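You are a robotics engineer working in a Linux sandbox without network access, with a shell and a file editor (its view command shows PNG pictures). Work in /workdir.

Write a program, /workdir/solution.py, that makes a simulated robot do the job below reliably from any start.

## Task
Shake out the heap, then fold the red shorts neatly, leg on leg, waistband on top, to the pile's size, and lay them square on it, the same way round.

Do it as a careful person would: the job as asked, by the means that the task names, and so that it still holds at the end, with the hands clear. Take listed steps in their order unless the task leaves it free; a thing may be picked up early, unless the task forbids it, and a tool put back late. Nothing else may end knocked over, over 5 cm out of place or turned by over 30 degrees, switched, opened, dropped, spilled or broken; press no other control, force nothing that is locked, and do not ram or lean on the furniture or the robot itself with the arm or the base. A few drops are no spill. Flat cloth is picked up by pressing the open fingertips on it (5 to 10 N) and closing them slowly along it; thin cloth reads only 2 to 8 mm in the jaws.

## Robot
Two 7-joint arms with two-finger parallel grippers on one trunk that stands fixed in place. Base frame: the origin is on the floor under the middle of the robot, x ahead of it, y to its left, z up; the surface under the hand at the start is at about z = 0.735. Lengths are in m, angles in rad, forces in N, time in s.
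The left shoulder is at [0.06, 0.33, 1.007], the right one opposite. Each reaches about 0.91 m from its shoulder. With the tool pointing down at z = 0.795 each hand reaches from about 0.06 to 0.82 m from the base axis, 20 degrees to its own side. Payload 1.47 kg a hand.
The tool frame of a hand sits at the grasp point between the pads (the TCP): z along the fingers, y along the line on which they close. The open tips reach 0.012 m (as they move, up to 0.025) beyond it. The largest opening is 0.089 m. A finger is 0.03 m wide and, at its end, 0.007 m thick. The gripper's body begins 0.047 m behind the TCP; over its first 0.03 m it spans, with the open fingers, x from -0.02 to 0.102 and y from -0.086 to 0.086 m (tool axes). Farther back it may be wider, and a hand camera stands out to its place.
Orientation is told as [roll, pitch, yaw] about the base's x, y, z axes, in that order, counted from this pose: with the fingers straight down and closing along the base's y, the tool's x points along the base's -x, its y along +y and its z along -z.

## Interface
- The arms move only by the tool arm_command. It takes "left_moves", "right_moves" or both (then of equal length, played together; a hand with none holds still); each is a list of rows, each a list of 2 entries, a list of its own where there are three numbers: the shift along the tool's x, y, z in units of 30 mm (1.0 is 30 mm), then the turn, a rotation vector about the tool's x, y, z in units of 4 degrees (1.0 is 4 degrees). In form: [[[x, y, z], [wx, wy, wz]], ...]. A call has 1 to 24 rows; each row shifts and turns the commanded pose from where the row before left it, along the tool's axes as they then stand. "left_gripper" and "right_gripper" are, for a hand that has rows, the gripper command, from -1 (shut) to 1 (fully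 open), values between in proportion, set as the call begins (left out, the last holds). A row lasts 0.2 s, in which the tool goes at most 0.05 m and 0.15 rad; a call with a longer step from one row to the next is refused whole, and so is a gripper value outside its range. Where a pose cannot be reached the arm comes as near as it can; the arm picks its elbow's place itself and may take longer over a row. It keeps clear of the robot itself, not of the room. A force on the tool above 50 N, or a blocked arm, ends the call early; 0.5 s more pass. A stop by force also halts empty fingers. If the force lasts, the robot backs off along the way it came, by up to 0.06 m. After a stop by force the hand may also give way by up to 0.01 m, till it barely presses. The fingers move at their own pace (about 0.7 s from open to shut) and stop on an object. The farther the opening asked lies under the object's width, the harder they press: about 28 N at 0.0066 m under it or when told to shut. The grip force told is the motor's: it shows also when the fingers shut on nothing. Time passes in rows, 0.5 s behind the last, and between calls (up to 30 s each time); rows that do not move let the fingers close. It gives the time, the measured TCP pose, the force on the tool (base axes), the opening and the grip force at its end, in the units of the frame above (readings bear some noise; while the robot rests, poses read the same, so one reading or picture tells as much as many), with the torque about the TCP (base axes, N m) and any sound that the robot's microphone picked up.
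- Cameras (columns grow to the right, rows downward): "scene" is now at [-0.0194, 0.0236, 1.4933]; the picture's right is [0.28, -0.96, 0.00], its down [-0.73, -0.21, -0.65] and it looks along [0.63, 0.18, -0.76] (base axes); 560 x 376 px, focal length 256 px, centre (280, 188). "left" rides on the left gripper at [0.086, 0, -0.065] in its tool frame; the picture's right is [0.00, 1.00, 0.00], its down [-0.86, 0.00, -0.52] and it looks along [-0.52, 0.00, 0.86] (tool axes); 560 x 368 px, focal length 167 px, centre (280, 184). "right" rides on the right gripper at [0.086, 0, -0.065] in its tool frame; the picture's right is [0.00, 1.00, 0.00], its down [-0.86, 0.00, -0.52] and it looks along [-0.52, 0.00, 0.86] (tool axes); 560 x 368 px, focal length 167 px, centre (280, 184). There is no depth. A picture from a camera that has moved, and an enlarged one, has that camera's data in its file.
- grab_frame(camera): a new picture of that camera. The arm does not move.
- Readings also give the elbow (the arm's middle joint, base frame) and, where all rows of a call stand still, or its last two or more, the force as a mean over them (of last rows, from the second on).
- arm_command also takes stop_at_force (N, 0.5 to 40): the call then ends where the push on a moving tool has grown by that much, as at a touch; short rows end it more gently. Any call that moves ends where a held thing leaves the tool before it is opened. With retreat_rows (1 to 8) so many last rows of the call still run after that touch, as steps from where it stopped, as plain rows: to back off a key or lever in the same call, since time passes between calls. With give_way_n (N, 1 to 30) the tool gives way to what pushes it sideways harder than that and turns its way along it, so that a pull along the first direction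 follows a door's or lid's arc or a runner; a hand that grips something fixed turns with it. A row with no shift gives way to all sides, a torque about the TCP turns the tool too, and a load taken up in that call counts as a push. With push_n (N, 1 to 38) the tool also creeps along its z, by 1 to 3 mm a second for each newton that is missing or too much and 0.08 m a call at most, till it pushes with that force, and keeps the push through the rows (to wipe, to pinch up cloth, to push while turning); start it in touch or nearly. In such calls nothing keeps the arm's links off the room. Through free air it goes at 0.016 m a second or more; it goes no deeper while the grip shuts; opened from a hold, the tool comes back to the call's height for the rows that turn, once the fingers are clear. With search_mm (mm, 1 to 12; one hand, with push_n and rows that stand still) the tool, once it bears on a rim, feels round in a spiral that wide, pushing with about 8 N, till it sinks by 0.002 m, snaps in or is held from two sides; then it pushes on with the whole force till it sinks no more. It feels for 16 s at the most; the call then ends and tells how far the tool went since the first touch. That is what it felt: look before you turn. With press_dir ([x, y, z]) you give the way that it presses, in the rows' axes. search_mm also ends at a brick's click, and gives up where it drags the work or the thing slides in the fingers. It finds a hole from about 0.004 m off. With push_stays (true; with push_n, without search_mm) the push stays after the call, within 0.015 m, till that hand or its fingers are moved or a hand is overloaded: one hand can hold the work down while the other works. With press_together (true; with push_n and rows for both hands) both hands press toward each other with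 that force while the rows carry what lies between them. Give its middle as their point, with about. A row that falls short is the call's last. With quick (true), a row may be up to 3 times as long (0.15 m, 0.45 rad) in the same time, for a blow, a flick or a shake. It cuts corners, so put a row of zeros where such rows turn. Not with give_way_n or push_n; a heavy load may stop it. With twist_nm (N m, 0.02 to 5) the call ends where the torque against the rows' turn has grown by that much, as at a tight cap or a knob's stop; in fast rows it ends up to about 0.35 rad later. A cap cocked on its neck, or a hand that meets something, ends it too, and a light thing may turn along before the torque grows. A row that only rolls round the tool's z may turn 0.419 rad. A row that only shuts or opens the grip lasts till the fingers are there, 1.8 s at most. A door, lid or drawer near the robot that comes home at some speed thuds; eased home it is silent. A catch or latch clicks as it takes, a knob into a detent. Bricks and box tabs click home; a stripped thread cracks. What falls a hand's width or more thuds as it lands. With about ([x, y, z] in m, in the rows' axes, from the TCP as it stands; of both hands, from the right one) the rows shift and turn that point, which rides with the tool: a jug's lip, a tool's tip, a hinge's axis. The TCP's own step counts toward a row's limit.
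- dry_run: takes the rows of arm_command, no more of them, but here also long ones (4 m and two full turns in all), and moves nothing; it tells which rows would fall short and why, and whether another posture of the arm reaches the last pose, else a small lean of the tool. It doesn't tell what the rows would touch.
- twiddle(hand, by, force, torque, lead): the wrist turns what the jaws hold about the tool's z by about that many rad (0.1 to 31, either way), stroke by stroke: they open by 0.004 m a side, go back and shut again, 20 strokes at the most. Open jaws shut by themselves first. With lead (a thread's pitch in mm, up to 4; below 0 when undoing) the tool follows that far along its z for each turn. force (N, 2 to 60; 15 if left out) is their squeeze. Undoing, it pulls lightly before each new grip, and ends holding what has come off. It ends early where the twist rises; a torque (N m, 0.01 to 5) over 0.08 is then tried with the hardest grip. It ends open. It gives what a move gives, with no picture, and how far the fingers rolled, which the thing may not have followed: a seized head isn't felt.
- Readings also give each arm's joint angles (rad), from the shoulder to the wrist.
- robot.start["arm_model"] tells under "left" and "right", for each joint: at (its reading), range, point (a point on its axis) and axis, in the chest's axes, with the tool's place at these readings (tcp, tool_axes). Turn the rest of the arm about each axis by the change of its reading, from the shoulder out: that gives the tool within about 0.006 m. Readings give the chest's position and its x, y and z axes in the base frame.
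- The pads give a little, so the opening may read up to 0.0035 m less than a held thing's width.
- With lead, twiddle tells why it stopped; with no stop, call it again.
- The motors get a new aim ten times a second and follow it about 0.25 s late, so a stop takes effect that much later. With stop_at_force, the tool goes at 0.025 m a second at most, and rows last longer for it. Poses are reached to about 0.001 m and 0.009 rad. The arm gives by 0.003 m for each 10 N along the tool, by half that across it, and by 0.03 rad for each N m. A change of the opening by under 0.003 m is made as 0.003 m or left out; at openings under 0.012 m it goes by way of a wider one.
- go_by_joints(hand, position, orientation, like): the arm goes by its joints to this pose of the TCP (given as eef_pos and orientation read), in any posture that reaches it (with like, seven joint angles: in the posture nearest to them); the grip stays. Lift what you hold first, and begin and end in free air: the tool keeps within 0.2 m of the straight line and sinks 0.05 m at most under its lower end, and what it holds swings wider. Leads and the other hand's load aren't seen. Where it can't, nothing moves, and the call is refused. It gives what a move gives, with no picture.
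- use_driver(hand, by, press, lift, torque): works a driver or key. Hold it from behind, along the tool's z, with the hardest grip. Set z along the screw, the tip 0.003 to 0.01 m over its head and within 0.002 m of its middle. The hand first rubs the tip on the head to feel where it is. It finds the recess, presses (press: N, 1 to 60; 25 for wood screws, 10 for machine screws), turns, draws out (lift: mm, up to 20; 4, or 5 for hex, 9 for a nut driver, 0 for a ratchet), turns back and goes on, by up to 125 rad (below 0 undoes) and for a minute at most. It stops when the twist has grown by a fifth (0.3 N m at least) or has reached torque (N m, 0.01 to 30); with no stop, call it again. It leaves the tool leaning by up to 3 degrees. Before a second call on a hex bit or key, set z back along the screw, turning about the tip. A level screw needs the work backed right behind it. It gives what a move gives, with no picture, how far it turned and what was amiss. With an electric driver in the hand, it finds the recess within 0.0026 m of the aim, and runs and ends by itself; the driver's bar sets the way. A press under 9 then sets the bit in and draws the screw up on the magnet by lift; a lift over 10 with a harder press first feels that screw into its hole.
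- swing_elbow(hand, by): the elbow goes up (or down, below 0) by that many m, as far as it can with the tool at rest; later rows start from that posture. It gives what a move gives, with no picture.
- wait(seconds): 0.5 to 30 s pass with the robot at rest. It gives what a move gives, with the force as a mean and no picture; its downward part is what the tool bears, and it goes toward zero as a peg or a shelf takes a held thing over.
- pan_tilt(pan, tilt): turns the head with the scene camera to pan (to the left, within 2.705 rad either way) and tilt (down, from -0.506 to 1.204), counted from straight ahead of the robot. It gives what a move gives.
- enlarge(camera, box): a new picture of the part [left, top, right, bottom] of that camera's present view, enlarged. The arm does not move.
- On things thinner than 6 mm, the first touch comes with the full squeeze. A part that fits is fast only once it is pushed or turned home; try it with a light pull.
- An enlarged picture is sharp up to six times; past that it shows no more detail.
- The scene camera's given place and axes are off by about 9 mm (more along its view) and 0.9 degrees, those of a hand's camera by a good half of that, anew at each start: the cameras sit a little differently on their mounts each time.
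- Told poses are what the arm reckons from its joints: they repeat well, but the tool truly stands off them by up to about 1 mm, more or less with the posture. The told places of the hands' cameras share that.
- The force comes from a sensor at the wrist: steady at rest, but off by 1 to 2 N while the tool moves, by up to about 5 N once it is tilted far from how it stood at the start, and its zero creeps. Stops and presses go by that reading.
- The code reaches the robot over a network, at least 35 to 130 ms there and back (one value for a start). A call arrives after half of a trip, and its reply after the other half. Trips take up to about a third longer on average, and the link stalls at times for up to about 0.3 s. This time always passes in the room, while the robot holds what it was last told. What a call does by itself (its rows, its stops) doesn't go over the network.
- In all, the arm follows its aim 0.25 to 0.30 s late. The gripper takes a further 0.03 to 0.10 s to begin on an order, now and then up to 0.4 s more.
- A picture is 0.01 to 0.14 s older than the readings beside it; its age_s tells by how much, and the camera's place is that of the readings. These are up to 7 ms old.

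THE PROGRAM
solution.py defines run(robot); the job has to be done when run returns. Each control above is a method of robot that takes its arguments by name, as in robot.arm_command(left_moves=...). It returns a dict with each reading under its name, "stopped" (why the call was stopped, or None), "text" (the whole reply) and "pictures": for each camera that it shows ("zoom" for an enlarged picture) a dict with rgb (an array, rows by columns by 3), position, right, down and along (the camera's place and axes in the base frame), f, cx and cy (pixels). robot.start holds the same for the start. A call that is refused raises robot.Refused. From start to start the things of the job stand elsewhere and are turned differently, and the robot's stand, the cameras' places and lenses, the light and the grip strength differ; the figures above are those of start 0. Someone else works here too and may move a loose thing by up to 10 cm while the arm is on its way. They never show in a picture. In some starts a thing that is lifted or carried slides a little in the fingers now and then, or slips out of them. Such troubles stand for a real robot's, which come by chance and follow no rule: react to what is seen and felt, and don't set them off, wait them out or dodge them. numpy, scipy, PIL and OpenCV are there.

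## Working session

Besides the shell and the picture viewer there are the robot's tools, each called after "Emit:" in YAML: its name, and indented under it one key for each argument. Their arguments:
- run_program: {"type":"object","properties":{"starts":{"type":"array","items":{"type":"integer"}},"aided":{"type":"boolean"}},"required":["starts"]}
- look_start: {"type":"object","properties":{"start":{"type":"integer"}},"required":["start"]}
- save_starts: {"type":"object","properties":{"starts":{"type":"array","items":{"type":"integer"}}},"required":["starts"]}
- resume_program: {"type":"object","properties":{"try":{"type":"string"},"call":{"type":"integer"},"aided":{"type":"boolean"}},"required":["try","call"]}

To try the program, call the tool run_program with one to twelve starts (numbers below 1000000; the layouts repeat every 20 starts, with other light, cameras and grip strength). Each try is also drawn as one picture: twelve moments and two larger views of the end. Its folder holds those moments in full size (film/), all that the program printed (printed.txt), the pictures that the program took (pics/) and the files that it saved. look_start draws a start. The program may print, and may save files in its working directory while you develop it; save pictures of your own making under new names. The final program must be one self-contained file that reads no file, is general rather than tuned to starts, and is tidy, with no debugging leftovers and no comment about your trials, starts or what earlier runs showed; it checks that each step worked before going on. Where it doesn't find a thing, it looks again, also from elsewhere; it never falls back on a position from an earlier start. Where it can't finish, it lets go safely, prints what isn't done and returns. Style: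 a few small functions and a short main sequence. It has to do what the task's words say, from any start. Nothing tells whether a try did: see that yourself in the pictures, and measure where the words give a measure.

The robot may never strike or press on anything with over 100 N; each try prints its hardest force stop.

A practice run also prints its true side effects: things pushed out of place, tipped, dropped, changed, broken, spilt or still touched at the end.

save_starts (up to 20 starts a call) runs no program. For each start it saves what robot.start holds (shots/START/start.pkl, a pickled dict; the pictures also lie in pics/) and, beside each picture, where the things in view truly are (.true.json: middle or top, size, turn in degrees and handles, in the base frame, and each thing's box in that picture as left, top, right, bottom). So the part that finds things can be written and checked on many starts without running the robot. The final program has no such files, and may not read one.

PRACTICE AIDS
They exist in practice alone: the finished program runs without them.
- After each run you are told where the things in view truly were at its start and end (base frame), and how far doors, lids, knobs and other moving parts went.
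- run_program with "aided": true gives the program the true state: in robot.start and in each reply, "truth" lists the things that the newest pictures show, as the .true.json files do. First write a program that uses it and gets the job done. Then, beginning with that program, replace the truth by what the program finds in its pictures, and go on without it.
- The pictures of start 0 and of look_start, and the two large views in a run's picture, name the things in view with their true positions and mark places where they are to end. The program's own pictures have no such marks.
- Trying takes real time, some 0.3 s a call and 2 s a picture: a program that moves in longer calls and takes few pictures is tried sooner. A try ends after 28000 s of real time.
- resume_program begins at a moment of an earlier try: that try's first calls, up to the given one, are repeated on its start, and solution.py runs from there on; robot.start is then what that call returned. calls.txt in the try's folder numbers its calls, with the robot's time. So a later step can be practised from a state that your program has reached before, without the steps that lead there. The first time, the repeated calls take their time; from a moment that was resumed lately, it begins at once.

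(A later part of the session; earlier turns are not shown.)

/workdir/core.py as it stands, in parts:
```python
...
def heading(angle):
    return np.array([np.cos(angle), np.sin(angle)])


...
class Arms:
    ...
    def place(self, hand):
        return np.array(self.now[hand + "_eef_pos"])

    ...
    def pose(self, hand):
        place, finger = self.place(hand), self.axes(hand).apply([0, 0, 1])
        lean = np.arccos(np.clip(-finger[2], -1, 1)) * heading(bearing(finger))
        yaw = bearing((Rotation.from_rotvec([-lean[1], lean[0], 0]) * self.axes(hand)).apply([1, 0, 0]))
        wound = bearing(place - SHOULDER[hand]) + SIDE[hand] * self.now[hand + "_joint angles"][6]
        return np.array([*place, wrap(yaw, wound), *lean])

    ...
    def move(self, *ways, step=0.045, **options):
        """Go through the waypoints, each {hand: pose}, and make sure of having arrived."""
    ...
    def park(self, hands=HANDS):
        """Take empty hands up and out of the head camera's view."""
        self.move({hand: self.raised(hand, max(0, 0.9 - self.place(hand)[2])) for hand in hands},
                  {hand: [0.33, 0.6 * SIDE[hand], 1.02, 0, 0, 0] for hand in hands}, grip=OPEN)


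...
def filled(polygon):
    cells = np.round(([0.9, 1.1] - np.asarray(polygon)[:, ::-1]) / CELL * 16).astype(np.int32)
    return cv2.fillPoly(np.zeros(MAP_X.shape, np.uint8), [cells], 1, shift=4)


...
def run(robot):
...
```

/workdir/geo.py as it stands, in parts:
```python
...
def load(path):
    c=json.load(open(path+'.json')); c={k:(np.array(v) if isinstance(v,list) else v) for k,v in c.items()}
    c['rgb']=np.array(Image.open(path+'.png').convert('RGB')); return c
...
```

```bash
cd /workdir && cat > mock.py <<'E'
"""kinematic stand-in: checks reach, joint limits, link clearance and the program's logic"""
import pickle, sys, inspect, numpy as np, cv2
from scipy.spatial.transform import Rotation as R_
import core as C
S0=pickle.load(open('shots/0/start.pkl','rb')); LAY=pickle.load(open('layouts.pkl','rb'))
CH=np.array([0,0,1.007])
def rod(a,t):
    K=np.array([[0,-a[2],a[1]],[a[2],0,-a[0]],[-a[1],a[0],0]]); return np.eye(3)+np.sin(t)*K+(1-np.cos(t))*K@K
class Arm:
    def __init__(s,h):
        m=S0['arm_model'][h]; s.h=h; s.q0=np.array(m['at']); s.P=np.array(m['point'])+CH; s.A=np.array(m['axis']); s.A/=np.linalg.norm(s.A,axis=1)[:,None]
        s.lim=np.array(m['range']); s.t=np.array(m['tcp'])+CH; s.R=R_.from_matrix(np.array(m['tool_axes']).T).as_matrix(); s.q=s.q0.copy()
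    def fk(s,q):
        R=np.eye(3); t=np.zeros(3); P=[];A=[]
        for i in range(7):
            P.append(R@s.P[i]+t); A.append(R@s.A[i]); Q=rod(s.A[i],q[i]-s.q0[i]); t=t+R@(s.P[i]-Q@s.P[i]); R=R@Q
        return R@s.t+t,R@s.R,np.array(P),np.array(A)
    def ik(s,p,R):
        q=s.q.copy()
        for it in range(40):
            x,Q,P,A=s.fk(q); e=np.r_[p-x,0.3*R_.from_matrix(R@Q.T).as_rotvec()]
            if np.linalg.norm(e)<3e-4 and it>3: break
            J=np.vstack([np.cross(A,x-P).T,0.3*A.T]); Ji=J.T@np.linalg.inv(J@J.T+1e-4*np.eye(6))
            d=Ji@e
            if it<3: d+=(np.eye(7)-Ji@J)@(-0.3*q*np.array([0,0,1,0,0.2,0,0]))
            q=np.clip(q+np.clip(d,-0.2,0.2),s.lim[:,0]+0.03,s.lim[:,1]-0.03)
        s.q=q; return np.linalg.norm(e)
    def caps(s):
        x,Q,P,A=s.fk(s.q)
        return [(P[0],P[3],0.06),(P[3],P[4],0.05),(P[4],x-0.247*Q[:,2],0.05),(x-0.247*Q[:,2],x-0.08*Q[:,2],0.045),(x-0.06*Q[:,2]+0.04*Q[:,1],x-0.06*Q[:,2]-0.04*Q[:,1],0.03),(x-0.07*Q[:,2],x-0.07*Q[:,2]+0.08*Q[:,0],0.025)]
U=np.linspace(0,1,12)[:,None]
def cd(a,b): return np.linalg.norm((a[0]+U*(a[1]-a[0]))[:,None]-(b[0]+U*(b[1]-b[0]))[None],axis=-1).min()-a[2]-b[2]
class Robot:
    class Refused(Exception): pass
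    def __init__(s,st,verbose):
        s.a={h:Arm(h) for h in C.HANDS}; s.op={h:0.089 for h in C.HANDS}; s.t=0; s.v=verbose; s.st=st; s.taut=0.66; s.start=s.read(None); s.L=LAY[st]
    def read(s,stop,push=0):
        d=dict(t=s.t,stopped=stop)
        for h,a in s.a.items():
            x,Q,_,_=a.fk(a.q); d[h+'_eef_pos']=x.tolist(); d[h+'_orientation']=R_.from_matrix(Q@np.diag([-1.,1,-1])).as_euler('xyz').tolist()
            d[h+'_opening']=s.op[h]; d[h+'_wrist_force']=[0,0,push]; d[h+'_joint angles']=a.q.tolist()
        return d
    def arm_command(s,**k):
        tag='/'.join(x.function for x in inspect.stack(0)[2:6][::-1] if x.function not in('run','move','<module>','main'))
        hs=[h for h in C.HANDS if h+'_moves' in k]; n=len(k[hs[0]+'_moves']); assert 1<=n<=24 and all(len(k[h+'_moves'])==n for h in hs)
        cur={h:s.a[h].fk(s.a[h].q)[:2] for h in hs}; f=3 if k.get('quick') else 1; stop=None; worst=dict(err=0,arm=9,body=9,low=9,wall=9,dq=0)
        for i in range(n):
            for h in hs:
                v,w=map(np.array,k[h+'_moves'][i]); v=v*0.03; w=np.radians(4*w)
                assert np.linalg.norm(v)<=0.05*f and np.linalg.norm(w)<=0.15*f,(v,w)
                p,Q=cur[h]; cur[h]=(p+Q@v,Q@R_.from_rotvec(w).as_matrix()); q=s.a[h].q.copy()
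                worst['err']=max(worst['err'],s.a[h].ik(*cur[h])); worst['dq']=max(worst['dq'],abs(q-s.a[h].q).max())
            cl,cr=s.a['left'].caps(),s.a['right'].caps()
            worst['arm']=min(worst['arm'],min(cd(a,b) for a in cl for b in cr))
            body=[(np.array([0.06,y,0.7]),np.array([0.06,y,1.0]),0.065) for y in(0.33,-0.33)]+[(np.array([-0.05,0,1.0]),np.array([-0.05,0,1.5]),0.06)]
            worst['body']=min(worst['body'],min(cd(a,b) for a in cl[2:]+cr[2:] for b in body))
            worst['low']=min(worst['low'],min(min(a[0][2],a[1][2])-a[2]-0.735 for a in cl[1:]+cr[1:]))
            worst['wall']=min(worst['wall'],s.L['x0']+0.65-max(max(cur[h][0][0]+0.025 for h in hs),max(max(a[0][0],a[1][0])+a[2] for a in cl+cr)))
            s.t+=0.2
            if 'stop_at_force' in k and np.linalg.norm(cur['left'][0]-cur['right'][0])>s.taut-0.04: stop='asked'; break
        s.t+=0.6
        for h in hs:
            if h+'_gripper' in k: assert -1<=k[h+'_gripper']<=1; s.op[h]=max(0.004,(k[h+'_gripper']+1)/2*0.089)
        bad=worst['err']>0.005 or worst['arm']<0.03 or worst['body']<0.02 or worst['low']<0.015 or worst['wall']<0.06 or worst['dq']>0.7
        r=s.read(stop,k.get('push_n',0))
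        if bad or s.v:
            A=C.Arms(s); A.now=r
            print(s.st,'BAD' if bad else '   ',f'{s.t:5.1f}',tag,{a:round(float(b),3) for a,b in worst.items()},*[f"{h[0]}{np.round(A.pose(h),2).tolist()} q{np.round(s.a[h].q,1).tolist()}" for h in hs])
        return r
class Scene:
    def __init__(s,robot,arms):
        L=robot.L; s.r=robot; s.arms=arms; s.near=L['x0']; s.left=L['y1']; u=C.heading(L['A']); v=C.heading(L['A']+np.pi/2)
        s.pile_angle=L['A']; s.pile_corner=L['C']-0.133*u+0.161*v; s.pile_left=max(s.pile_corner[1],(s.pile_corner+0.257*u)[1]); s.n={}
        s.pile=C.filled([s.pile_corner,s.pile_corner+0.257*u,s.pile_corner+0.257*u-0.3*v,s.pile_corner-0.3*v]); s.table=C.filled([[s.near,s.left],[s.near+0.65,s.left],[s.near+.65,s.left-1.3],[s.near,s.left-1.3]])
        for left, right in (([0.45, 0.42, 0.91], [0.42, -0.02, 0.93]), ([0.62, 0.2, 0.93], [0.6, -0.2, 0.91]),([0.42, 0.1, 0.93], [0.42, -0.42, 0.91])):
            arms.move({"left": [*left, -1.1, 0.4, -0.8], "right": [*right, 1.1, 0.4, 0.8]}, grip=-1)
        arms.park()
    def measure_pile(s): pass
    def shorts(s,*a,**k):
        f=inspect.stack(0)[1].function; s.n[f]=n=s.n.get(f,0)+1; l=s.arms.place('left')[:2]; r=s.arms.place('right')[:2]; A=np.array
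        if f=='grasp_heap': P=[A([s.near+0.24,s.pile_left+0.2])+0.11*C.heading(a) for a in np.arange(0,6.2,0.3)]
        if f=='drag_out': L=0.45 if n==1 else 0.62; P=[l,l+[0.08,-L+0.08],l+[0,-L],l+[-0.08,-L+0.08]]; s.r.taut=0.66
        if f=='hang_by_waist':
            P=[l,r+[0.33,0.22],r] if n==1 else [l,l+[0.33,-0.21],(l+r)/2+[0.26,0],r+[0.33,0.21],r]; s.r.taut=0.68 if n==1 else 0.37
        if f=='lay_open': w=r-[0.0,0.015]; P=[w,w+[0.455,-0.11],w+[0.455,0.49],w+[0,0.38]]; s.r.taut=0.47
        if f=='fold_legs': h=l+[-0.42,0.02]; P=[h,h+[0.3,0],h+[0.3,-0.465],h+[0.11,-0.465]]; s.P=P
        if f=='fold_onto_pile': P=s.P
        return C.filled(P)&s.table
C.Scene=Scene
if __name__=='__main__':
    sts=[int(a) for a in sys.argv[1:]] or range(20)
    for st in sts:
        r=Robot(st,len(sts)==1); C.ATTEMPTS=1; C.run(r); print(st,'done',round(r.t))
E
time python3 mock.py 0 2>&1 | cut -c1-330
```

```text
0       5.4 __init__ {'err': 0.0, 'arm': 0.221, 'body': 0.185, 'low': 0.189, 'wall': 0.49, 'dq': 0.277} l[0.45, 0.41, 0.92, -1.18, 0.38, -0.77] q[-0.5, -0.1, -0.1, 2.4, 0.9, 1.2, -2.4] r[0.42, -0.03, 0.93, 1.18, 0.26, 0.68] q[0.7, -0.2, -0.1, 2.5, 1.2, 0.4, -1.6]
0       6.2 __init__ {'err': 0.0, 'arm': 0.389, 'body': 0.205, 'low': 0.18, 'wall': 0.488, 'dq': 0.087} l[0.45, 0.42, 0.91, -1.1, 0.4, -0.8] q[-0.6, -0.0, -0.1, 2.4, 1.0, 1.2, -2.3] r[0.42, -0.02, 0.93, 1.1, 0.25, 0.71] q[0.7, -0.2, -0.1, 2.5, 1.3, 0.4, -1.6]
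0       8.2 __init__ {'err': 0.0, 'arm': 0.36, 'body': 0.211, 'low': 0.18, 'wall': 0.318, 'dq': 0.111} l[0.62, 0.2, 0.93, -1.1, 0.4, -0.8] q[-0.1, 0.2, 0.1, 2.1, 1.2, 0.8, -2.0] r[0.6, -0.2, 0.91, 1.1, 0.4, 0.8] q[0.1, 0.2, -0.1, 2.2, 1.3, 0.8, -2.1]
0      10.2 __init__ {'err': 0.0, 'arm': 0.377, 'body': 0.193, 'low': 0.18, 'wall': 0.346, 'dq': 0.246} l[0.42, 0.1, 0.93, -1.1, 0.13, -0.68] q[0.3, -0.3, 0.1, 2.6, 1.0, 0.7, -1.5] r[0.42, -0.42, 0.91, 1.1, 0.4, 0.8] q[-0.6, -0.1, -0.1, 2.5, 0.9, 1.2, -2.4]
0      14.4 __init__/park {'err': 0.0, 'arm': 0.462, 'body': 0.18, 'low': 0.18, 'wall': 0.504, 'dq': 0.141} l[0.33, 0.6, 1.02, 0.0, -0.0, 0.0] q[-0.7, -0.3, -0.0, 2.2, -0.0, 1.2, -0.8] r[0.33, -0.6, 1.02, 0.0, 0.0, 0.0] q[-0.8, -0.3, 0.0, 2.2, 0.0, 1.2, -0.8]
0      18.2 grasp_heap {'err': 0.0, 'arm': 0.469, 'body': 0.254, 'low': 0.105, 'wall': 0.311, 'dq': 0.129} l[0.57, 0.11, 0.81, -0.4, 0.0, 0.0] q[0.4, 0.5, 0.0, 1.9, -0.0, 0.8, 0.0]
0      19.0 grasp_heap/stay {'err': 0.0, 'arm': 0.474, 'body': 0.269, 'low': 0.105, 'wall': 0.311, 'dq': 0.004} l[0.57, 0.11, 0.81, -0.4, 0.0, 0.0] q[0.4, 0.5, 0.0, 1.9, -0.0, 0.8, 0.0]
0      22.6 hang_by_far_corners/drag_out {'err': 0.0, 'arm': 0.461, 'body': 0.269, 'low': 0.142, 'wall': 0.311, 'dq': 0.108} l[0.5, -0.0, 1.4, 0.0, 0.5, -0.63] q[0.5, 0.0, 0.0, 1.1, 0.3, 1.3, 0.6]
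0      24.8 hang_by_far_corners/drag_out/shake {'err': 0.0, 'arm': 0.446, 'body': 0.269, 'low': 0.315, 'wall': 0.416, 'dq': 0.405} l[0.5, -0.0, 1.4, 0.0, 0.5, -0.63] q[0.6, 0.0, -0.0, 1.1, 0.3, 1.3, 0.6]
0      29.6 hang_by_far_corners/drag_out {'err': 0.0, 'arm': 0.468, 'body': 0.269, 'low': 0.075, 'wall': 0.375, 'dq': 0.168} l[0.5, 0.64, 0.8, 0.0, -0.0, -0.3] q[-0.7, 0.6, -0.0, 1.7, 0.3, 1.0, -0.9]
0      30.4 hang_by_far_corners/let_go/stay {'err': 0.0, 'arm': 0.536, 'body': 0.269, 'low': 0.075, 'wall': 0.375, 'dq': 0.017} l[0.5, 0.64, 0.8, 0.0, -0.0, -0.3] q[-0.7, 0.6, 0.0, 1.7, 0.3, 1.0, -0.9]
0      34.0 hang_by_far_corners/pinch {'err': 0.0, 'arm': 0.494, 'body': 0.269, 'low': 0.072, 'wall': 0.375, 'dq': 0.153} l[0.5, 0.2, 0.78, 0.0, 0.0, 0.0] q[0.3, 0.3, 0.0, 2.3, -0.0, 0.6, 0.3]
0      35.6 hang_by_far_corners/pinch/stay {'err': 0.0, 'arm': 0.492, 'body': 0.269, 'low': 0.072, 'wall': 0.375, 'dq': 0.007} l[0.5, 0.2, 0.78, 0.0, 0.0, 0.0] q[0.3, 0.3, 0.0, 2.3, -0.0, 0.6, 0.3]
0      36.4 hang_by_far_corners/pinch/stay {'err': 0.0, 'arm': 0.492, 'body': 0.269, 'low': 0.072, 'wall': 0.375, 'dq': 0.001} l[0.5, 0.2, 0.78, 0.0, 0.0, 0.0] q[0.3, 0.3, 0.0, 2.3, -0.0, 0.6, 0.3]
0      37.2 hang_by_far_corners/pinch/stay {'err': 0.0, 'arm': 0.492, 'body': 0.269, 'low': 0.072, 'wall': 0.375, 'dq': 0.001} l[0.5, 0.2, 0.78, 0.0, 0.0, 0.0] q[0.3, 0.3, 0.0, 2.3, -0.0, 0.6, 0.3]
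0      41.0 hang_by_far_corners/drag_out {'err': 0.0, 'arm': 0.461, 'body': 0.269, 'low': 0.109, 'wall': 0.375, 'dq': 0.145} l[0.5, -0.0, 1.4, 0.0, 0.5, -0.63] q[0.5, 0.0, 0.0, 1.1, 0.3, 1.3, 0.6]
0      43.2 hang_by_far_corners/drag_out/shake {'err': 0.0, 'arm': 0.446, 'body': 0.269, 'low': 0.315, 'wall': 0.416, 'dq': 0.405} l[0.5, -0.0, 1.4, 0.0, 0.5, -0.63] q[0.6, 0.0, -0.0, 1.1, 0.3, 1.3, 0.6]
0      48.0 hang_by_far_corners/drag_out {'err': 0.0, 'arm': 0.468, 'body': 0.269, 'low': 0.075, 'wall': 0.375, 'dq': 0.168} l[0.5, 0.64, 0.8, 0.0, -0.0, -0.3] q[-0.7, 0.6, -0.0, 1.7, 0.3, 1.0, -0.9]
0      52.4 hang_by_far_corners/pinch {'err': 0.0, 'arm': 0.399, 'body': 0.22, 'low': 0.072, 'wall': 0.375, 'dq': 0.153} r[0.5, 0.03, 0.78, -0.0, 0.0, -0.0] q[0.7, 0.6, 0.0, 1.8, -0.0, 0.8, 0.7]
0      54.0 hang_by_far_corners/pinch/stay {'err': 0.0, 'arm': 0.399, 'body': 0.383, 'low': 0.072, 'wall': 0.375, 'dq': 0.004} r[0.5, 0.03, 0.78, -0.0, 0.0, -0.0] q[0.7, 0.6, 0.0, 1.8, -0.0, 0.8, 0.7]
0      54.8 hang_by_far_corners/pinch/stay {'err': 0.0, 'arm': 0.399, 'body': 0.383, 'low': 0.072, 'wall': 0.375, 'dq': 0.001} r[0.5, 0.03, 0.78, -0.0, 0.0, -0.0] q[0.7, 0.6, 0.0, 1.8, -0.0, 0.8, 0.7]
0      55.6 hang_by_far_corners/pinch/stay {'err': 0.0, 'arm': 0.399, 'body': 0.383, 'low': 0.072, 'wall': 0.375, 'dq': 0.0} r[0.5, 0.03, 0.78, -0.0, 0.0, -0.0] q[0.7, 0.6, 0.0, 1.8, -0.0, 0.8, 0.7]
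0      58.4 hang_by_waist/spread/stretch {'err': 0.0, 'arm': 0.399, 'body': 0.332, 'low': 0.105, 'wall': 0.373, 'dq': 0.12} l[0.56, 0.55, 1.21, 0.0, 0.7, -0.5] q[-0.7, 0.0, 0.0, 1.6, 0.9, 1.4, -0.8] r[0.56, -0.04, 1.21, -0.0, 0.7, 0.5] q[0.6, -0.2, -0.0, 2.0, 0.2, 0.5, 0.4]
0      59.2 hang_by_waist/spread/stretch {'err': 0.0, 'arm': 0.518, 'body': 0.337, 'low': 0.462, 'wall': 0.377, 'dq': 0.128} l[0.56, 0.59, 1.21, 0.0, 0.7, -0.5] q[-0.8, 0.1, -0.0, 1.5, 0.9, 1.4, -0.9] r[0.56, -0.08, 1.21, -0.0, 0.7, 0.5] q[0.5, -0.3, -0.1, 2.0, 0.2, 0.5, 0.3]
0      60.6 hang_by_waist/spread {'err': 0.0, 'arm': 0.524, 'body': 0.352, 'low': 0.45, 'wall': 0.225, 'dq': 0.133} l[0.73, 0.58, 1.21, -0.0, 1.0, -0.5] q[-0.7, 0.4, 0.1, 1.2, 1.0, 1.0, -0.9] r[0.73, -0.07, 1.21, -0.0, 1.0, 0.5] q[0.4, 0.2, -0.0, 1.6, 0.4, 0.2, 0.0]
0      62.8 hang_by_waist/spread/shake {'err': 0.0, 'arm': 0.533, 'body': 0.415, 'low': 0.449, 'wall': 0.225, 'dq': 0.295} l[0.73, 0.58, 1.21, -0.0, 1.0, -0.5] q[-0.7, 0.4, 0.1, 1.2, 1.0, 1.0, -0.9] r[0.73, -0.07, 1.21, -0.0, 1.0, 0.5] q[0.3, 0.2, 0.1, 1.7, 0.4, 0.2, 0.0]
0      66.8 hang_by_waist/spread {'err': 0.0, 'arm': 0.371, 'body': 0.174, 'low': 0.063, 'wall': 0.259, 'dq': 0.159} l[0.26, 0.58, 0.8, 0.0, -0.0, -0.5] q[-1.0, 0.2, -0.0, 2.4, 0.3, 1.1, -1.2] r[0.26, -0.07, 0.8, -0.0, -0.36, 0.23] q[0.7, -0.0, -0.0, 2.6, 0.6, 0.8, 0.2]
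0      67.6 hang_by_waist/let_go/stay {'err': 0.0, 'arm': 0.371, 'body': 0.176, 'low': 0.063, 'wall': 0.584, 'dq': 0.0} r[0.26, -0.07, 0.8, -0.0, -0.36, 0.23] q[0.7, -0.0, -0.0, 2.6, 0.6, 0.8, 0.2]
0      72.4 hang_by_waist/pinch {'err': 0.0, 'arm': 0.343, 'body': 0.18, 'low': 0.063, 'wall': 0.341, 'dq': 0.214} r[0.57, 0.15, 0.78, 1.4, 0.01, 0.05] q[0.7, 1.0, 0.0, 1.0, 0.0, 1.0, -0.7]
0      74.0 hang_by_waist/pinch/stay {'err': 0.0, 'arm': 0.378, 'body': 0.223, 'low': 0.063, 'wall': 0.341, 'dq': 0.001} r[0.57, 0.15, 0.78, 1.4, 0.01, 0.05] q[0.7, 1.0, 0.0, 1.0, 0.0, 1.0, -0.7]
0      74.8 hang_by_waist/pinch/stay {'err': 0.0, 'arm': 0.378, 'body': 0.223, 'low': 0.063, 'wall': 0.341, 'dq': 0.0} r[0.57, 0.15, 0.78, 1.4, 0.01, 0.05] q[0.7, 1.0, 0.0, 1.0, 0.0, 1.0, -0.7]
0      75.6 hang_by_waist/pinch/stay {'err': 0.0, 'arm': 0.378, 'body': 0.223, 'low': 0.063, 'wall': 0.341, 'dq': 0.0} r[0.57, 0.15, 0.78, 1.4, 0.01, 0.05] q[0.7, 1.0, 0.0, 1.0, 0.0, 1.0, -0.7]
0      78.8 hang_by_waist/spread/stretch {'err': 0.0, 'arm': 0.38, 'body': 0.223, 'low': 0.097, 'wall': 0.341, 'dq': 0.249} l[0.56, 0.51, 1.21, 0.0, 0.7, -0.5] q[-0.7, -0.1, 0.0, 1.7, 0.9, 1.3, -0.8] r[0.56, -0.0, 1.21, 1.4, 0.7, 0.5] q[0.6, -0.1, -0.0, 1.9, 0.1, 0.5, -0.9]
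0      79.8 hang_by_waist/spread/stretch {'err': 0.0, 'arm': 0.472, 'body': 0.333, 'low': 0.458, 'wall': 0.377, 'dq': 0.13} l[0.56, 0.59, 1.21, 0.0, 0.7, -0.5] q[-0.8, 0.1, -0.0, 1.5, 0.9, 1.4, -0.9] r[0.56, -0.08, 1.21, 1.4, 0.7, 0.5] q[0.5, -0.3, -0.1, 2.0, 0.2, 0.5, -1.1]
0      81.2 hang_by_waist/spread {'err': 0.0, 'arm': 0.524, 'body': 0.351, 'low': 0.437, 'wall': 0.225, 'dq': 0.133} l[0.73, 0.59, 1.21, -0.0, 1.0, -0.5] q[-0.7, 0.5, 0.1, 1.2, 1.0, 1.1, -0.9] r[0.73, -0.07, 1.21, 1.4, 1.0, 0.5] q[0.4, 0.2, -0.0, 1.7, 0.5, 0.2, -1.4]
0      83.4 hang_by_waist/spread/shake {'err': 0.0, 'arm': 0.533, 'body': 0.414, 'low': 0.437, 'wall': 0.225, 'dq': 0.303} l[0.73, 0.59, 1.21, -0.0, 1.0, -0.5] q[-0.7, 0.5, 0.1, 1.2, 1.0, 1.0, -0.9] r[0.73, -0.07, 1.21, 1.4, 1.0, 0.5] q[0.3, 0.2, 0.1, 1.7, 0.4, 0.2, -1.4]
0      87.6 hang_by_waist/spread {'err': 0.0, 'arm': 0.352, 'body': 0.174, 'low': 0.063, 'wall': 0.259, 'dq': 0.16} l[0.26, 0.59, 0.8, 0.0, -0.0, -0.5] q[-1.0, 0.2, -0.0, 2.4, 0.3, 1.1, -1.2] r[0.26, -0.07, 0.8, 1.4, -0.33, 0.17] q[0.7, -0.0, 0.0, 2.6, 0.5, 0.7, -1.1]
0      88.4 hang_by_waist/let_go/stay {'err': 0.0, 'arm': 0.352, 'body': 0.174, 'low': 0.063, 'wall': 0.59, 'dq': 0.012} l[0.26, 0.59, 0.8, 0.0, -0.0, -0.5] q[-1.0, 0.2, -0.0, 2.4, 0.3, 1.1, -1.2] r[0.26, -0.07, 0.8, 1.4, -0.33, 0.17] q[0.7, -0.0, 0.0, 2.6, 0.5, 0.7, -1.1]
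0      93.8 hang_by_waist/pinch {'err': 0.0, 'arm': 0.272, 'body': 0.179, 'low': 0.098, 'wall': 0.418, 'dq': 0.116} l[0.48, 0.43, 0.87, 1.3, -0.0, -0.15] q[-0.3, 0.1, 0.0, 2.3, 0.2, 0.9, 0.9] r[0.48, 0.08, 0.87, -0.89, -0.1, 0.05] q[0.8, 0.5, -0.0, 1.6, 0.1, 1.0, 1.6]
0      96.8 hang_by_waist/pinch {'err': 0.0, 'arm': 0.131, 'body': 0.278, 'low': 0.072, 'wall': 0.341, 'dq': 0.12} l[0.57, 0.37, 0.78, 1.83, 0.0, 0.0] q[-0.1, 0.4, 0.0, 2.1, -0.0, 0.6, 1.8] r[0.57, 0.14, 0.78, -1.83, 0.0, 0.0] q[0.7, 1.0, -0.0, 1.0, 0.0, 1.1, 2.6]
0      98.4 hang_by_waist/pinch/stay {'err': 0.0, 'arm': 0.131, 'body': 0.324, 'low': 0.072, 'wall': 0.341, 'dq': 0.003} l[0.57, 0.37, 0.78, 1.83, 0.0, 0.0] q[-0.1, 0.4, 0.0, 2.1, -0.0, 0.6, 1.8] r[0.57, 0.14, 0.78, -1.83, 0.0, 0.0] q[0.7, 1.0, -0.0, 1.0, 0.0, 1.1, 2.6]
0      99.2 hang_by_waist/pinch/stay {'err': 0.0, 'arm': 0.131, 'body': 0.324, 'low': 0.072, 'wall': 0.341, 'dq': 0.0} l[0.57, 0.37, 0.78, 1.83, 0.0, 0.0] q[-0.1, 0.4, -0.0, 2.1, -0.0, 0.6, 1.8] r[0.57, 0.14, 0.78, -1.83, 0.0, 0.0] q[0.7, 1.0, -0.0, 1.0, 0.0, 1.1, 2.6]
0     100.0 hang_by_waist/pinch/stay {'err': 0.0, 'arm': 0.131, 'body': 0.324, 'low': 0.072, 'wall': 0.341, 'dq': 0.0} l[0.57, 0.37, 0.78, 1.83, 0.0, -0.0] q[-0.1, 0.4, -0.0, 2.1, -0.0, 0.6, 1.8] r[0.57, 0.14, 0.78, -1.83, 0.0, 0.0] q[0.7, 1.0, -0.0, 1.0, 0.0, 1.1, 2.6]
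0     102.8 lay_open/spread/stretch {'err': 0.0, 'arm': 0.131, 'body': 0.324, 'low': 0.105, 'wall': 0.341, 'dq': 0.233} l[0.56, 0.37, 1.23, 1.83, 0.7, -0.5] q[-0.2, -0.3, -0.1, 1.9, 0.7, 1.1, 1.3] r[0.56, 0.16, 1.23, -1.83, 0.7, 0.5] q[0.8, 0.2, -0.0, 1.4, -0.2, 0.7, 2.7]
0     103.8 lay_open/spread/stretch {'err': 0.0, 'arm': 0.259, 'body': 0.321, 'low': 0.469, 'wall': 0.395, 'dq': 0.141} l[0.56, 0.45, 1.23, 1.83, 0.7, -0.5] q[-0.4, -0.2, -0.2, 1.8, 0.8, 1.2, 1.2] r[0.56, 0.08, 1.23, -1.83, 0.7, 0.5] q[0.7, 0.0, -0.0, 1.7, -0.1, 0.6, 2.6]
0     105.4 lay_open/spread {'err': 0.0, 'arm': 0.315, 'body': 0.35, 'low': 0.437, 'wall': 0.2, 'dq': 0.144} l[0.76, 0.45, 1.23, 1.83, 1.0, -0.5] q[-0.4, 0.3, 0.1, 1.4, 1.0, 0.8, 1.0] r[0.76, 0.08, 1.23, -1.83, 1.03, 0.53] q[0.6, 0.6, -0.0, 1.1, -0.1, 0.3, 2.5]
0     107.6 lay_open/spread/shake {'err': 0.0, 'arm': 0.315, 'body': 0.463, 'low': 0.41, 'wall': 0.2, 'dq': 0.408} l[0.76, 0.45, 1.23, 1.83, 1.0, -0.5] q[-0.4, 0.3, 0.1, 1.4, 1.0, 0.8, 1.0] r[0.76, 0.08, 1.23, -1.83, 1.03, 0.53] q[0.6, 0.6, -0.0, 1.1, -0.2, 0.3, 2.5]
0     111.2 lay_open/spread {'err': 0.0, 'arm': 0.258, 'body': 0.129, 'low': 0.049, 'wall': 0.233, 'dq': 0.233} l[0.26, 0.45, 0.8, 1.83, -0.12, -0.62] q[-0.8, 0.0, -0.0, 2.6, 0.4, 1.1, 0.8] r[0.26, 0.08, 0.8, -1.83, -0.0, 0.5] q[1.0, 0.2, 0.2, 2.5, 1.4, 0.2, 1.6]
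0     112.0 lay_open/let_go/stay {'err': 0.0, 'arm': 0.258, 'body': 0.129, 'low': 0.049, 'wall': 0.642, 'dq': 0.018} l[0.26, 0.45, 0.8, 1.83, -0.12, -0.62] q[-0.8, 0.0, -0.0, 2.6, 0.4, 1.1, 0.8]
0     117.4 lay_open/park {'err': 0.0, 'arm': 0.258, 'body': 0.129, 'low': 0.059, 'wall': 0.547, 'dq': 0.117} l[0.33, 0.6, 1.02, 0.0, -0.0, 0.0] q[-0.8, -0.3, -0.0, 2.2, -0.0, 1.2, -0.8]
0     122.2 fold_legs/pinch {'err': 0.0, 'arm': 0.129, 'body': 0.13, 'low': 0.059, 'wall': 0.194, 'dq': 0.293} l[0.7, -0.02, 0.78, -0.27, 0.14, -0.04] q[0.5, 1.0, -0.0, 1.1, -0.0, 0.9, 0.3]
0     123.8 fold_legs/pinch/stay {'err': 0.0, 'arm': 0.129, 'body': 0.13, 'low': 0.059, 'wall': 0.196, 'dq': 0.001} l[0.7, -0.02, 0.78, -0.27, 0.14, -0.04] q[0.5, 1.0, -0.0, 1.1, -0.0, 0.9, 0.3]
0     124.6 fold_legs/pinch/stay {'err': 0.0, 'arm': 0.129, 'body': 0.13, 'low': 0.059, 'wall': 0.196, 'dq': 0.0} l[0.7, -0.02, 0.78, -0.27, 0.14, -0.04] q[0.5, 1.0, -0.0, 1.1, -0.0, 0.9, 0.3]
0     125.4 fold_legs/pinch/stay {'err': 0.0, 'arm': 0.129, 'body': 0.13, 'low': 0.059, 'wall': 0.196, 'dq': 0.0} l[0.7, -0.02, 0.78, -0.27, 0.14, -0.04] q[0.5, 1.0, -0.0, 1.1, -0.0, 0.9, 0.3]
0     130.8 fold_legs {'err': 0.0, 'arm': 0.122, 'body': 0.129, 'low': 0.084, 'wall': 0.186, 'dq': 0.201} l[0.7, 0.31, 0.99, 0.71, 0.01, -0.28] q[-0.1, 0.6, 0.0, 1.1, 0.3, 1.4, 0.6] r[0.41, 0.05, 0.99, 0.58, -0.0, 0.32] q[0.8, -0.0, -0.0, 2.1, 0.3, 0.9, -0.0]
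0     131.8 fold_legs {'err': 0.0, 'arm': 0.254, 'body': 0.297, 'low': 0.276, 'wall': 0.198, 'dq': 0.108} l[0.7, 0.34, 1.0, 0.8, 0.03, -0.3] q[-0.1, 0.6, 0.0, 1.1, 0.3, 1.4, 0.6] r[0.42, 0.05, 1.0, 0.8, 0.0, 0.3] q[0.7, 0.0, -0.0, 2.0, 0.3, 0.9, -0.2]
0     135.6 fold_legs/stretch {'err': 0.0, 'arm': 0.243, 'body': 0.247, 'low': 0.315, 'wall': 0.204, 'dq': 0.106} l[0.46, 0.38, 1.37, 1.57, 0.7, -0.5] q[-0.4, -0.4, -0.1, 1.6, 0.7, 1.5, 1.2] r[0.46, 0.0, 1.26, 1.57, 0.7, 0.5] q[0.7, -0.4, 0.0, 2.0, -0.1, 0.7, -0.8]
0     136.4 fold_legs/stretch {'err': 0.0, 'arm': 0.383, 'body': 0.258, 'low': 0.508, 'wall': 0.495, 'dq': 0.092} l[0.46, 0.42, 1.37, 1.57, 0.7, -0.5] q[-0.4, -0.3, -0.2, 1.5, 0.7, 1.6, 1.1] r[0.46, -0.04, 1.26, 1.57, 0.7, 0.5] q[0.7, -0.5, -0.1, 2.1, -0.1, 0.7, -0.9]
0     137.4 fold_legs {'err': 0.0, 'arm': 0.373, 'body': 0.268, 'low': 0.512, 'wall': 0.482, 'dq': 0.153} l[0.46, 0.41, 1.37, 1.57, 0.5, -0.5] q[-0.5, -0.1, -0.1, 1.2, 0.7, 1.8, 1.2] r[0.46, -0.03, 1.26, 1.57, 0.5, 0.5] q[0.7, -0.4, -0.1, 1.9, 0.1, 0.9, -1.0]
0     139.6 fold_legs/shake {'err': 0.0, 'arm': 0.373, 'body': 0.277, 'low': 0.501, 'wall': 0.482, 'dq': 0.624} l[0.46, 0.41, 1.37, 1.57, 0.5, -0.5] q[-0.6, -0.1, -0.1, 1.2, 0.7, 1.8, 1.2] r[0.46, -0.03, 1.26, 1.57, 0.5, 0.5] q[0.6, -0.3, -0.0, 1.9, 0.1, 0.9, -1.0]
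0     143.6 fold_legs {'err': 0.0, 'arm': 0.348, 'body': 0.231, 'low': 0.154, 'wall': 0.129, 'dq': 0.22} l[0.81, 0.41, 1.0, 1.57, 0.54, -0.5] q[-0.3, 0.8, 0.1, 1.1, 0.7, 1.0, 1.0] r[0.81, -0.03, 0.89, 1.57, 0.45, 0.56] q[0.2, 1.0, 0.1, 1.1, 0.5, 0.6, -1.7]
0     147.4 fold_legs {'err': 0.0, 'arm': 0.352, 'body': 0.183, 'low': 0.048, 'wall': 0.147, 'dq': 0.188} l[0.42, 0.42, 0.78, 1.57, 0.21, -0.39] q[-0.4, 0.1, -0.0, 2.6, 0.9, 0.6, 0.4] r[0.52, -0.02, 0.78, 1.57, 0.3, 0.3] q[0.5, 0.4, 0.1, 2.3, 0.4, 0.0, -1.4]
0     148.2 fold_legs/let_go/stay {'err': 0.0, 'arm': 0.357, 'body': 0.184, 'low': 0.048, 'wall': 0.41, 'dq': 0.017} l[0.42, 0.42, 0.78, 1.57, 0.21, -0.39] q[-0.4, 0.1, 0.0, 2.6, 0.9, 0.6, 0.4] r[0.52, -0.02, 0.78, 1.57, 0.3, 0.3] q[0.5, 0.4, 0.2, 2.3, 0.4, 0.0, -1.4]
0     152.8 fold_legs/park {'err': 0.0, 'arm': 0.357, 'body': 0.182, 'low': 0.09, 'wall': 0.41, 'dq': 0.141} l[0.33, 0.6, 1.02, 0.0, -0.0, 0.0] q[-0.7, -0.3, -0.0, 2.2, -0.0, 1.2, -0.8] r[0.33, -0.6, 1.02, -0.0, -0.0, -0.0] q[-0.7, -0.3, -0.1, 2.2, -0.0, 1.2, -0.8]
0     156.6 fold_onto_pile {'err': 0.0, 'arm': 0.182, 'body': 0.212, 'low': 0.215, 'wall': 0.203, 'dq': 0.159} l[0.67, 0.39, 0.92, 0.0, 0.0, 0.0] q[-0.1, 0.5, 0.0, 1.4, -0.0, 1.2, -0.1] r[0.46, 0.09, 0.92, -0.0, 0.0, 0.0] q[0.8, 0.4, 0.1, 1.7, -0.0, 1.1, 0.8]
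0 BAD 158.8 fold_onto_pile/pinch {'err': 0.0, 'arm': -0.048, 'body': 0.272, 'low': 0.08, 'wall': 0.203, 'dq': 0.259} l[0.67, 0.24, 0.78, 0.0, 0.0, 0.0] q[0.1, 0.7, 0.0, 1.5, -0.0, 0.9, 0.2] r[0.46, 0.24, 0.78, -0.0, 0.0, 0.0] q[1.0, 1.0, 0.0, 1.1, -0.0, 1.1, 1.0]
0 BAD 160.4 fold_onto_pile/pinch/stay {'err': 0.0, 'arm': -0.028, 'body': 0.271, 'low': 0.08, 'wall': 0.203, 'dq': 0.002} l[0.67, 0.24, 0.78, 0.0, 0.0, 0.0] q[0.2, 0.7, 0.0, 1.5, -0.0, 0.9, 0.2] r[0.46, 0.24, 0.78, -0.0, 0.0, 0.0] q[1.0, 1.0, 0.0, 1.1, -0.0, 1.1, 1.0]
0 BAD 161.2 fold_onto_pile/pinch/stay {'err': 0.0, 'arm': -0.028, 'body': 0.271, 'low': 0.08, 'wall': 0.203, 'dq': 0.0} l[0.67, 0.24, 0.78, 0.0, 0.0, 0.0] q[0.2, 0.7, 0.0, 1.5, -0.0, 0.9, 0.2] r[0.46, 0.24, 0.78, -0.0, 0.0, 0.0] q[1.0, 1.0, 0.0, 1.1, 0.0, 1.1, 1.0]
0 BAD 162.0 fold_onto_pile/pinch/stay {'err': 0.0, 'arm': -0.028, 'body': 0.271, 'low': 0.08, 'wall': 0.203, 'dq': 0.0} l[0.67, 0.24, 0.78, 0.0, 0.0, 0.0] q[0.2, 0.7, 0.0, 1.5, -0.0, 0.9, 0.2] r[0.46, 0.24, 0.78, -0.0, 0.0, 0.0] q[1.0, 1.0, 0.0, 1.1, 0.0, 1.1, 1.0]
0 BAD 167.4 fold_onto_pile {'err': 0.0, 'arm': -0.023, 'body': 0.23, 'low': 0.103, 'wall': 0.188, 'dq': 0.233} l[0.66, 0.2, 1.06, 1.35, 0.36, -0.36] q[0.1, 0.2, 0.0, 1.7, 0.4, 0.9, 1.3] r[0.62, -0.01, 1.06, 1.35, 0.49, 0.21] q[0.5, 0.2, -0.0, 1.8, -0.1, 0.7, -0.8]
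0     171.0 fold_onto_pile {'err': 0.0, 'arm': 0.107, 'body': 0.376, 'low': 0.294, 'wall': 0.14, 'dq': 0.184} l[0.78, -0.11, 1.06, 1.76, 0.96, -0.23] q[0.7, 0.8, -0.2, 1.1, -0.5, 0.4, 2.8] r[0.82, -0.32, 1.06, 1.76, 0.73, 0.45] q[-0.1, 0.5, 0.1, 1.4, 0.7, 0.6, -2.3]
0     172.4 fold_onto_pile/stay {'err': 0.0, 'arm': 0.12, 'body': 0.463, 'low': 0.294, 'wall': 0.14, 'dq': 0.014} l[0.78, -0.11, 1.06, 1.76, 0.96, -0.23] q[0.7, 0.8, -0.1, 1.1, -0.6, 0.4, 2.8] r[0.82, -0.32, 1.06, 1.76, 0.73, 0.45] q[-0.1, 0.5, 0.1, 1.4, 0.7, 0.6, -2.3]
0 BAD 176.0 fold_onto_pile {'err': 0.052, 'arm': 0.115, 'body': 0.264, 'low': 0.062, 'wall': 0.157, 'dq': 0.306} l[0.53, -0.15, 0.8, 1.76, 0.65, -0.18] q[1.4, 0.8, -0.6, 1.9, -0.2, 0.1, 3.0] r[0.57, -0.37, 0.8, 1.59, 0.53, 0.41] q[-0.7, 0.4, 0.6, 2.3, 1.3, 0.3, -3.0]
0 BAD 176.8 fold_onto_pile/let_go/stay {'err': 0.006, 'arm': 0.119, 'body': 0.265, 'low': 0.062, 'wall': 0.376, 'dq': 0.138} l[0.53, -0.15, 0.8, 1.76, 0.65, -0.18] q[1.4, 0.8, -0.6, 1.9, -0.2, 0.1, 3.0] r[0.57, -0.37, 0.8, 1.57, 0.53, 0.41] q[-0.6, 0.3, 0.5, 2.3, 1.4, 0.3, -3.0]
0     178.0 fold_onto_pile {'err': 0.0, 'arm': 0.116, 'body': 0.235, 'low': 0.082, 'wall': 0.387, 'dq': 0.167} l[0.49, -0.16, 0.86, 1.76, 0.55, -0.2] q[1.3, 0.5, -0.5, 1.9, -0.3, 0.3, 3.0] r[0.53, -0.38, 0.86, 1.76, 0.43, 0.39] q[-0.3, 0.1, 0.1, 2.4, 1.0, 0.5, -2.9]
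0     183.0 fold_onto_pile/park {'err': 0.0, 'arm': 0.116, 'body': 0.169, 'low': 0.166, 'wall': 0.41, 'dq': 0.215} l[0.33, 0.6, 1.02, 0.0, -0.0, -0.0] q[-0.6, -0.3, -0.2, 2.2, -0.1, 1.3, -0.7] r[0.33, -0.6, 1.02, 0.0, 0.0, 0.0] q[-0.8, -0.3, 0.0, 2.2, 0.0, 1.2, -0.8]
0 done 183
real	0m5.502s
user	0m4.994s
sys	0m0.502s
```

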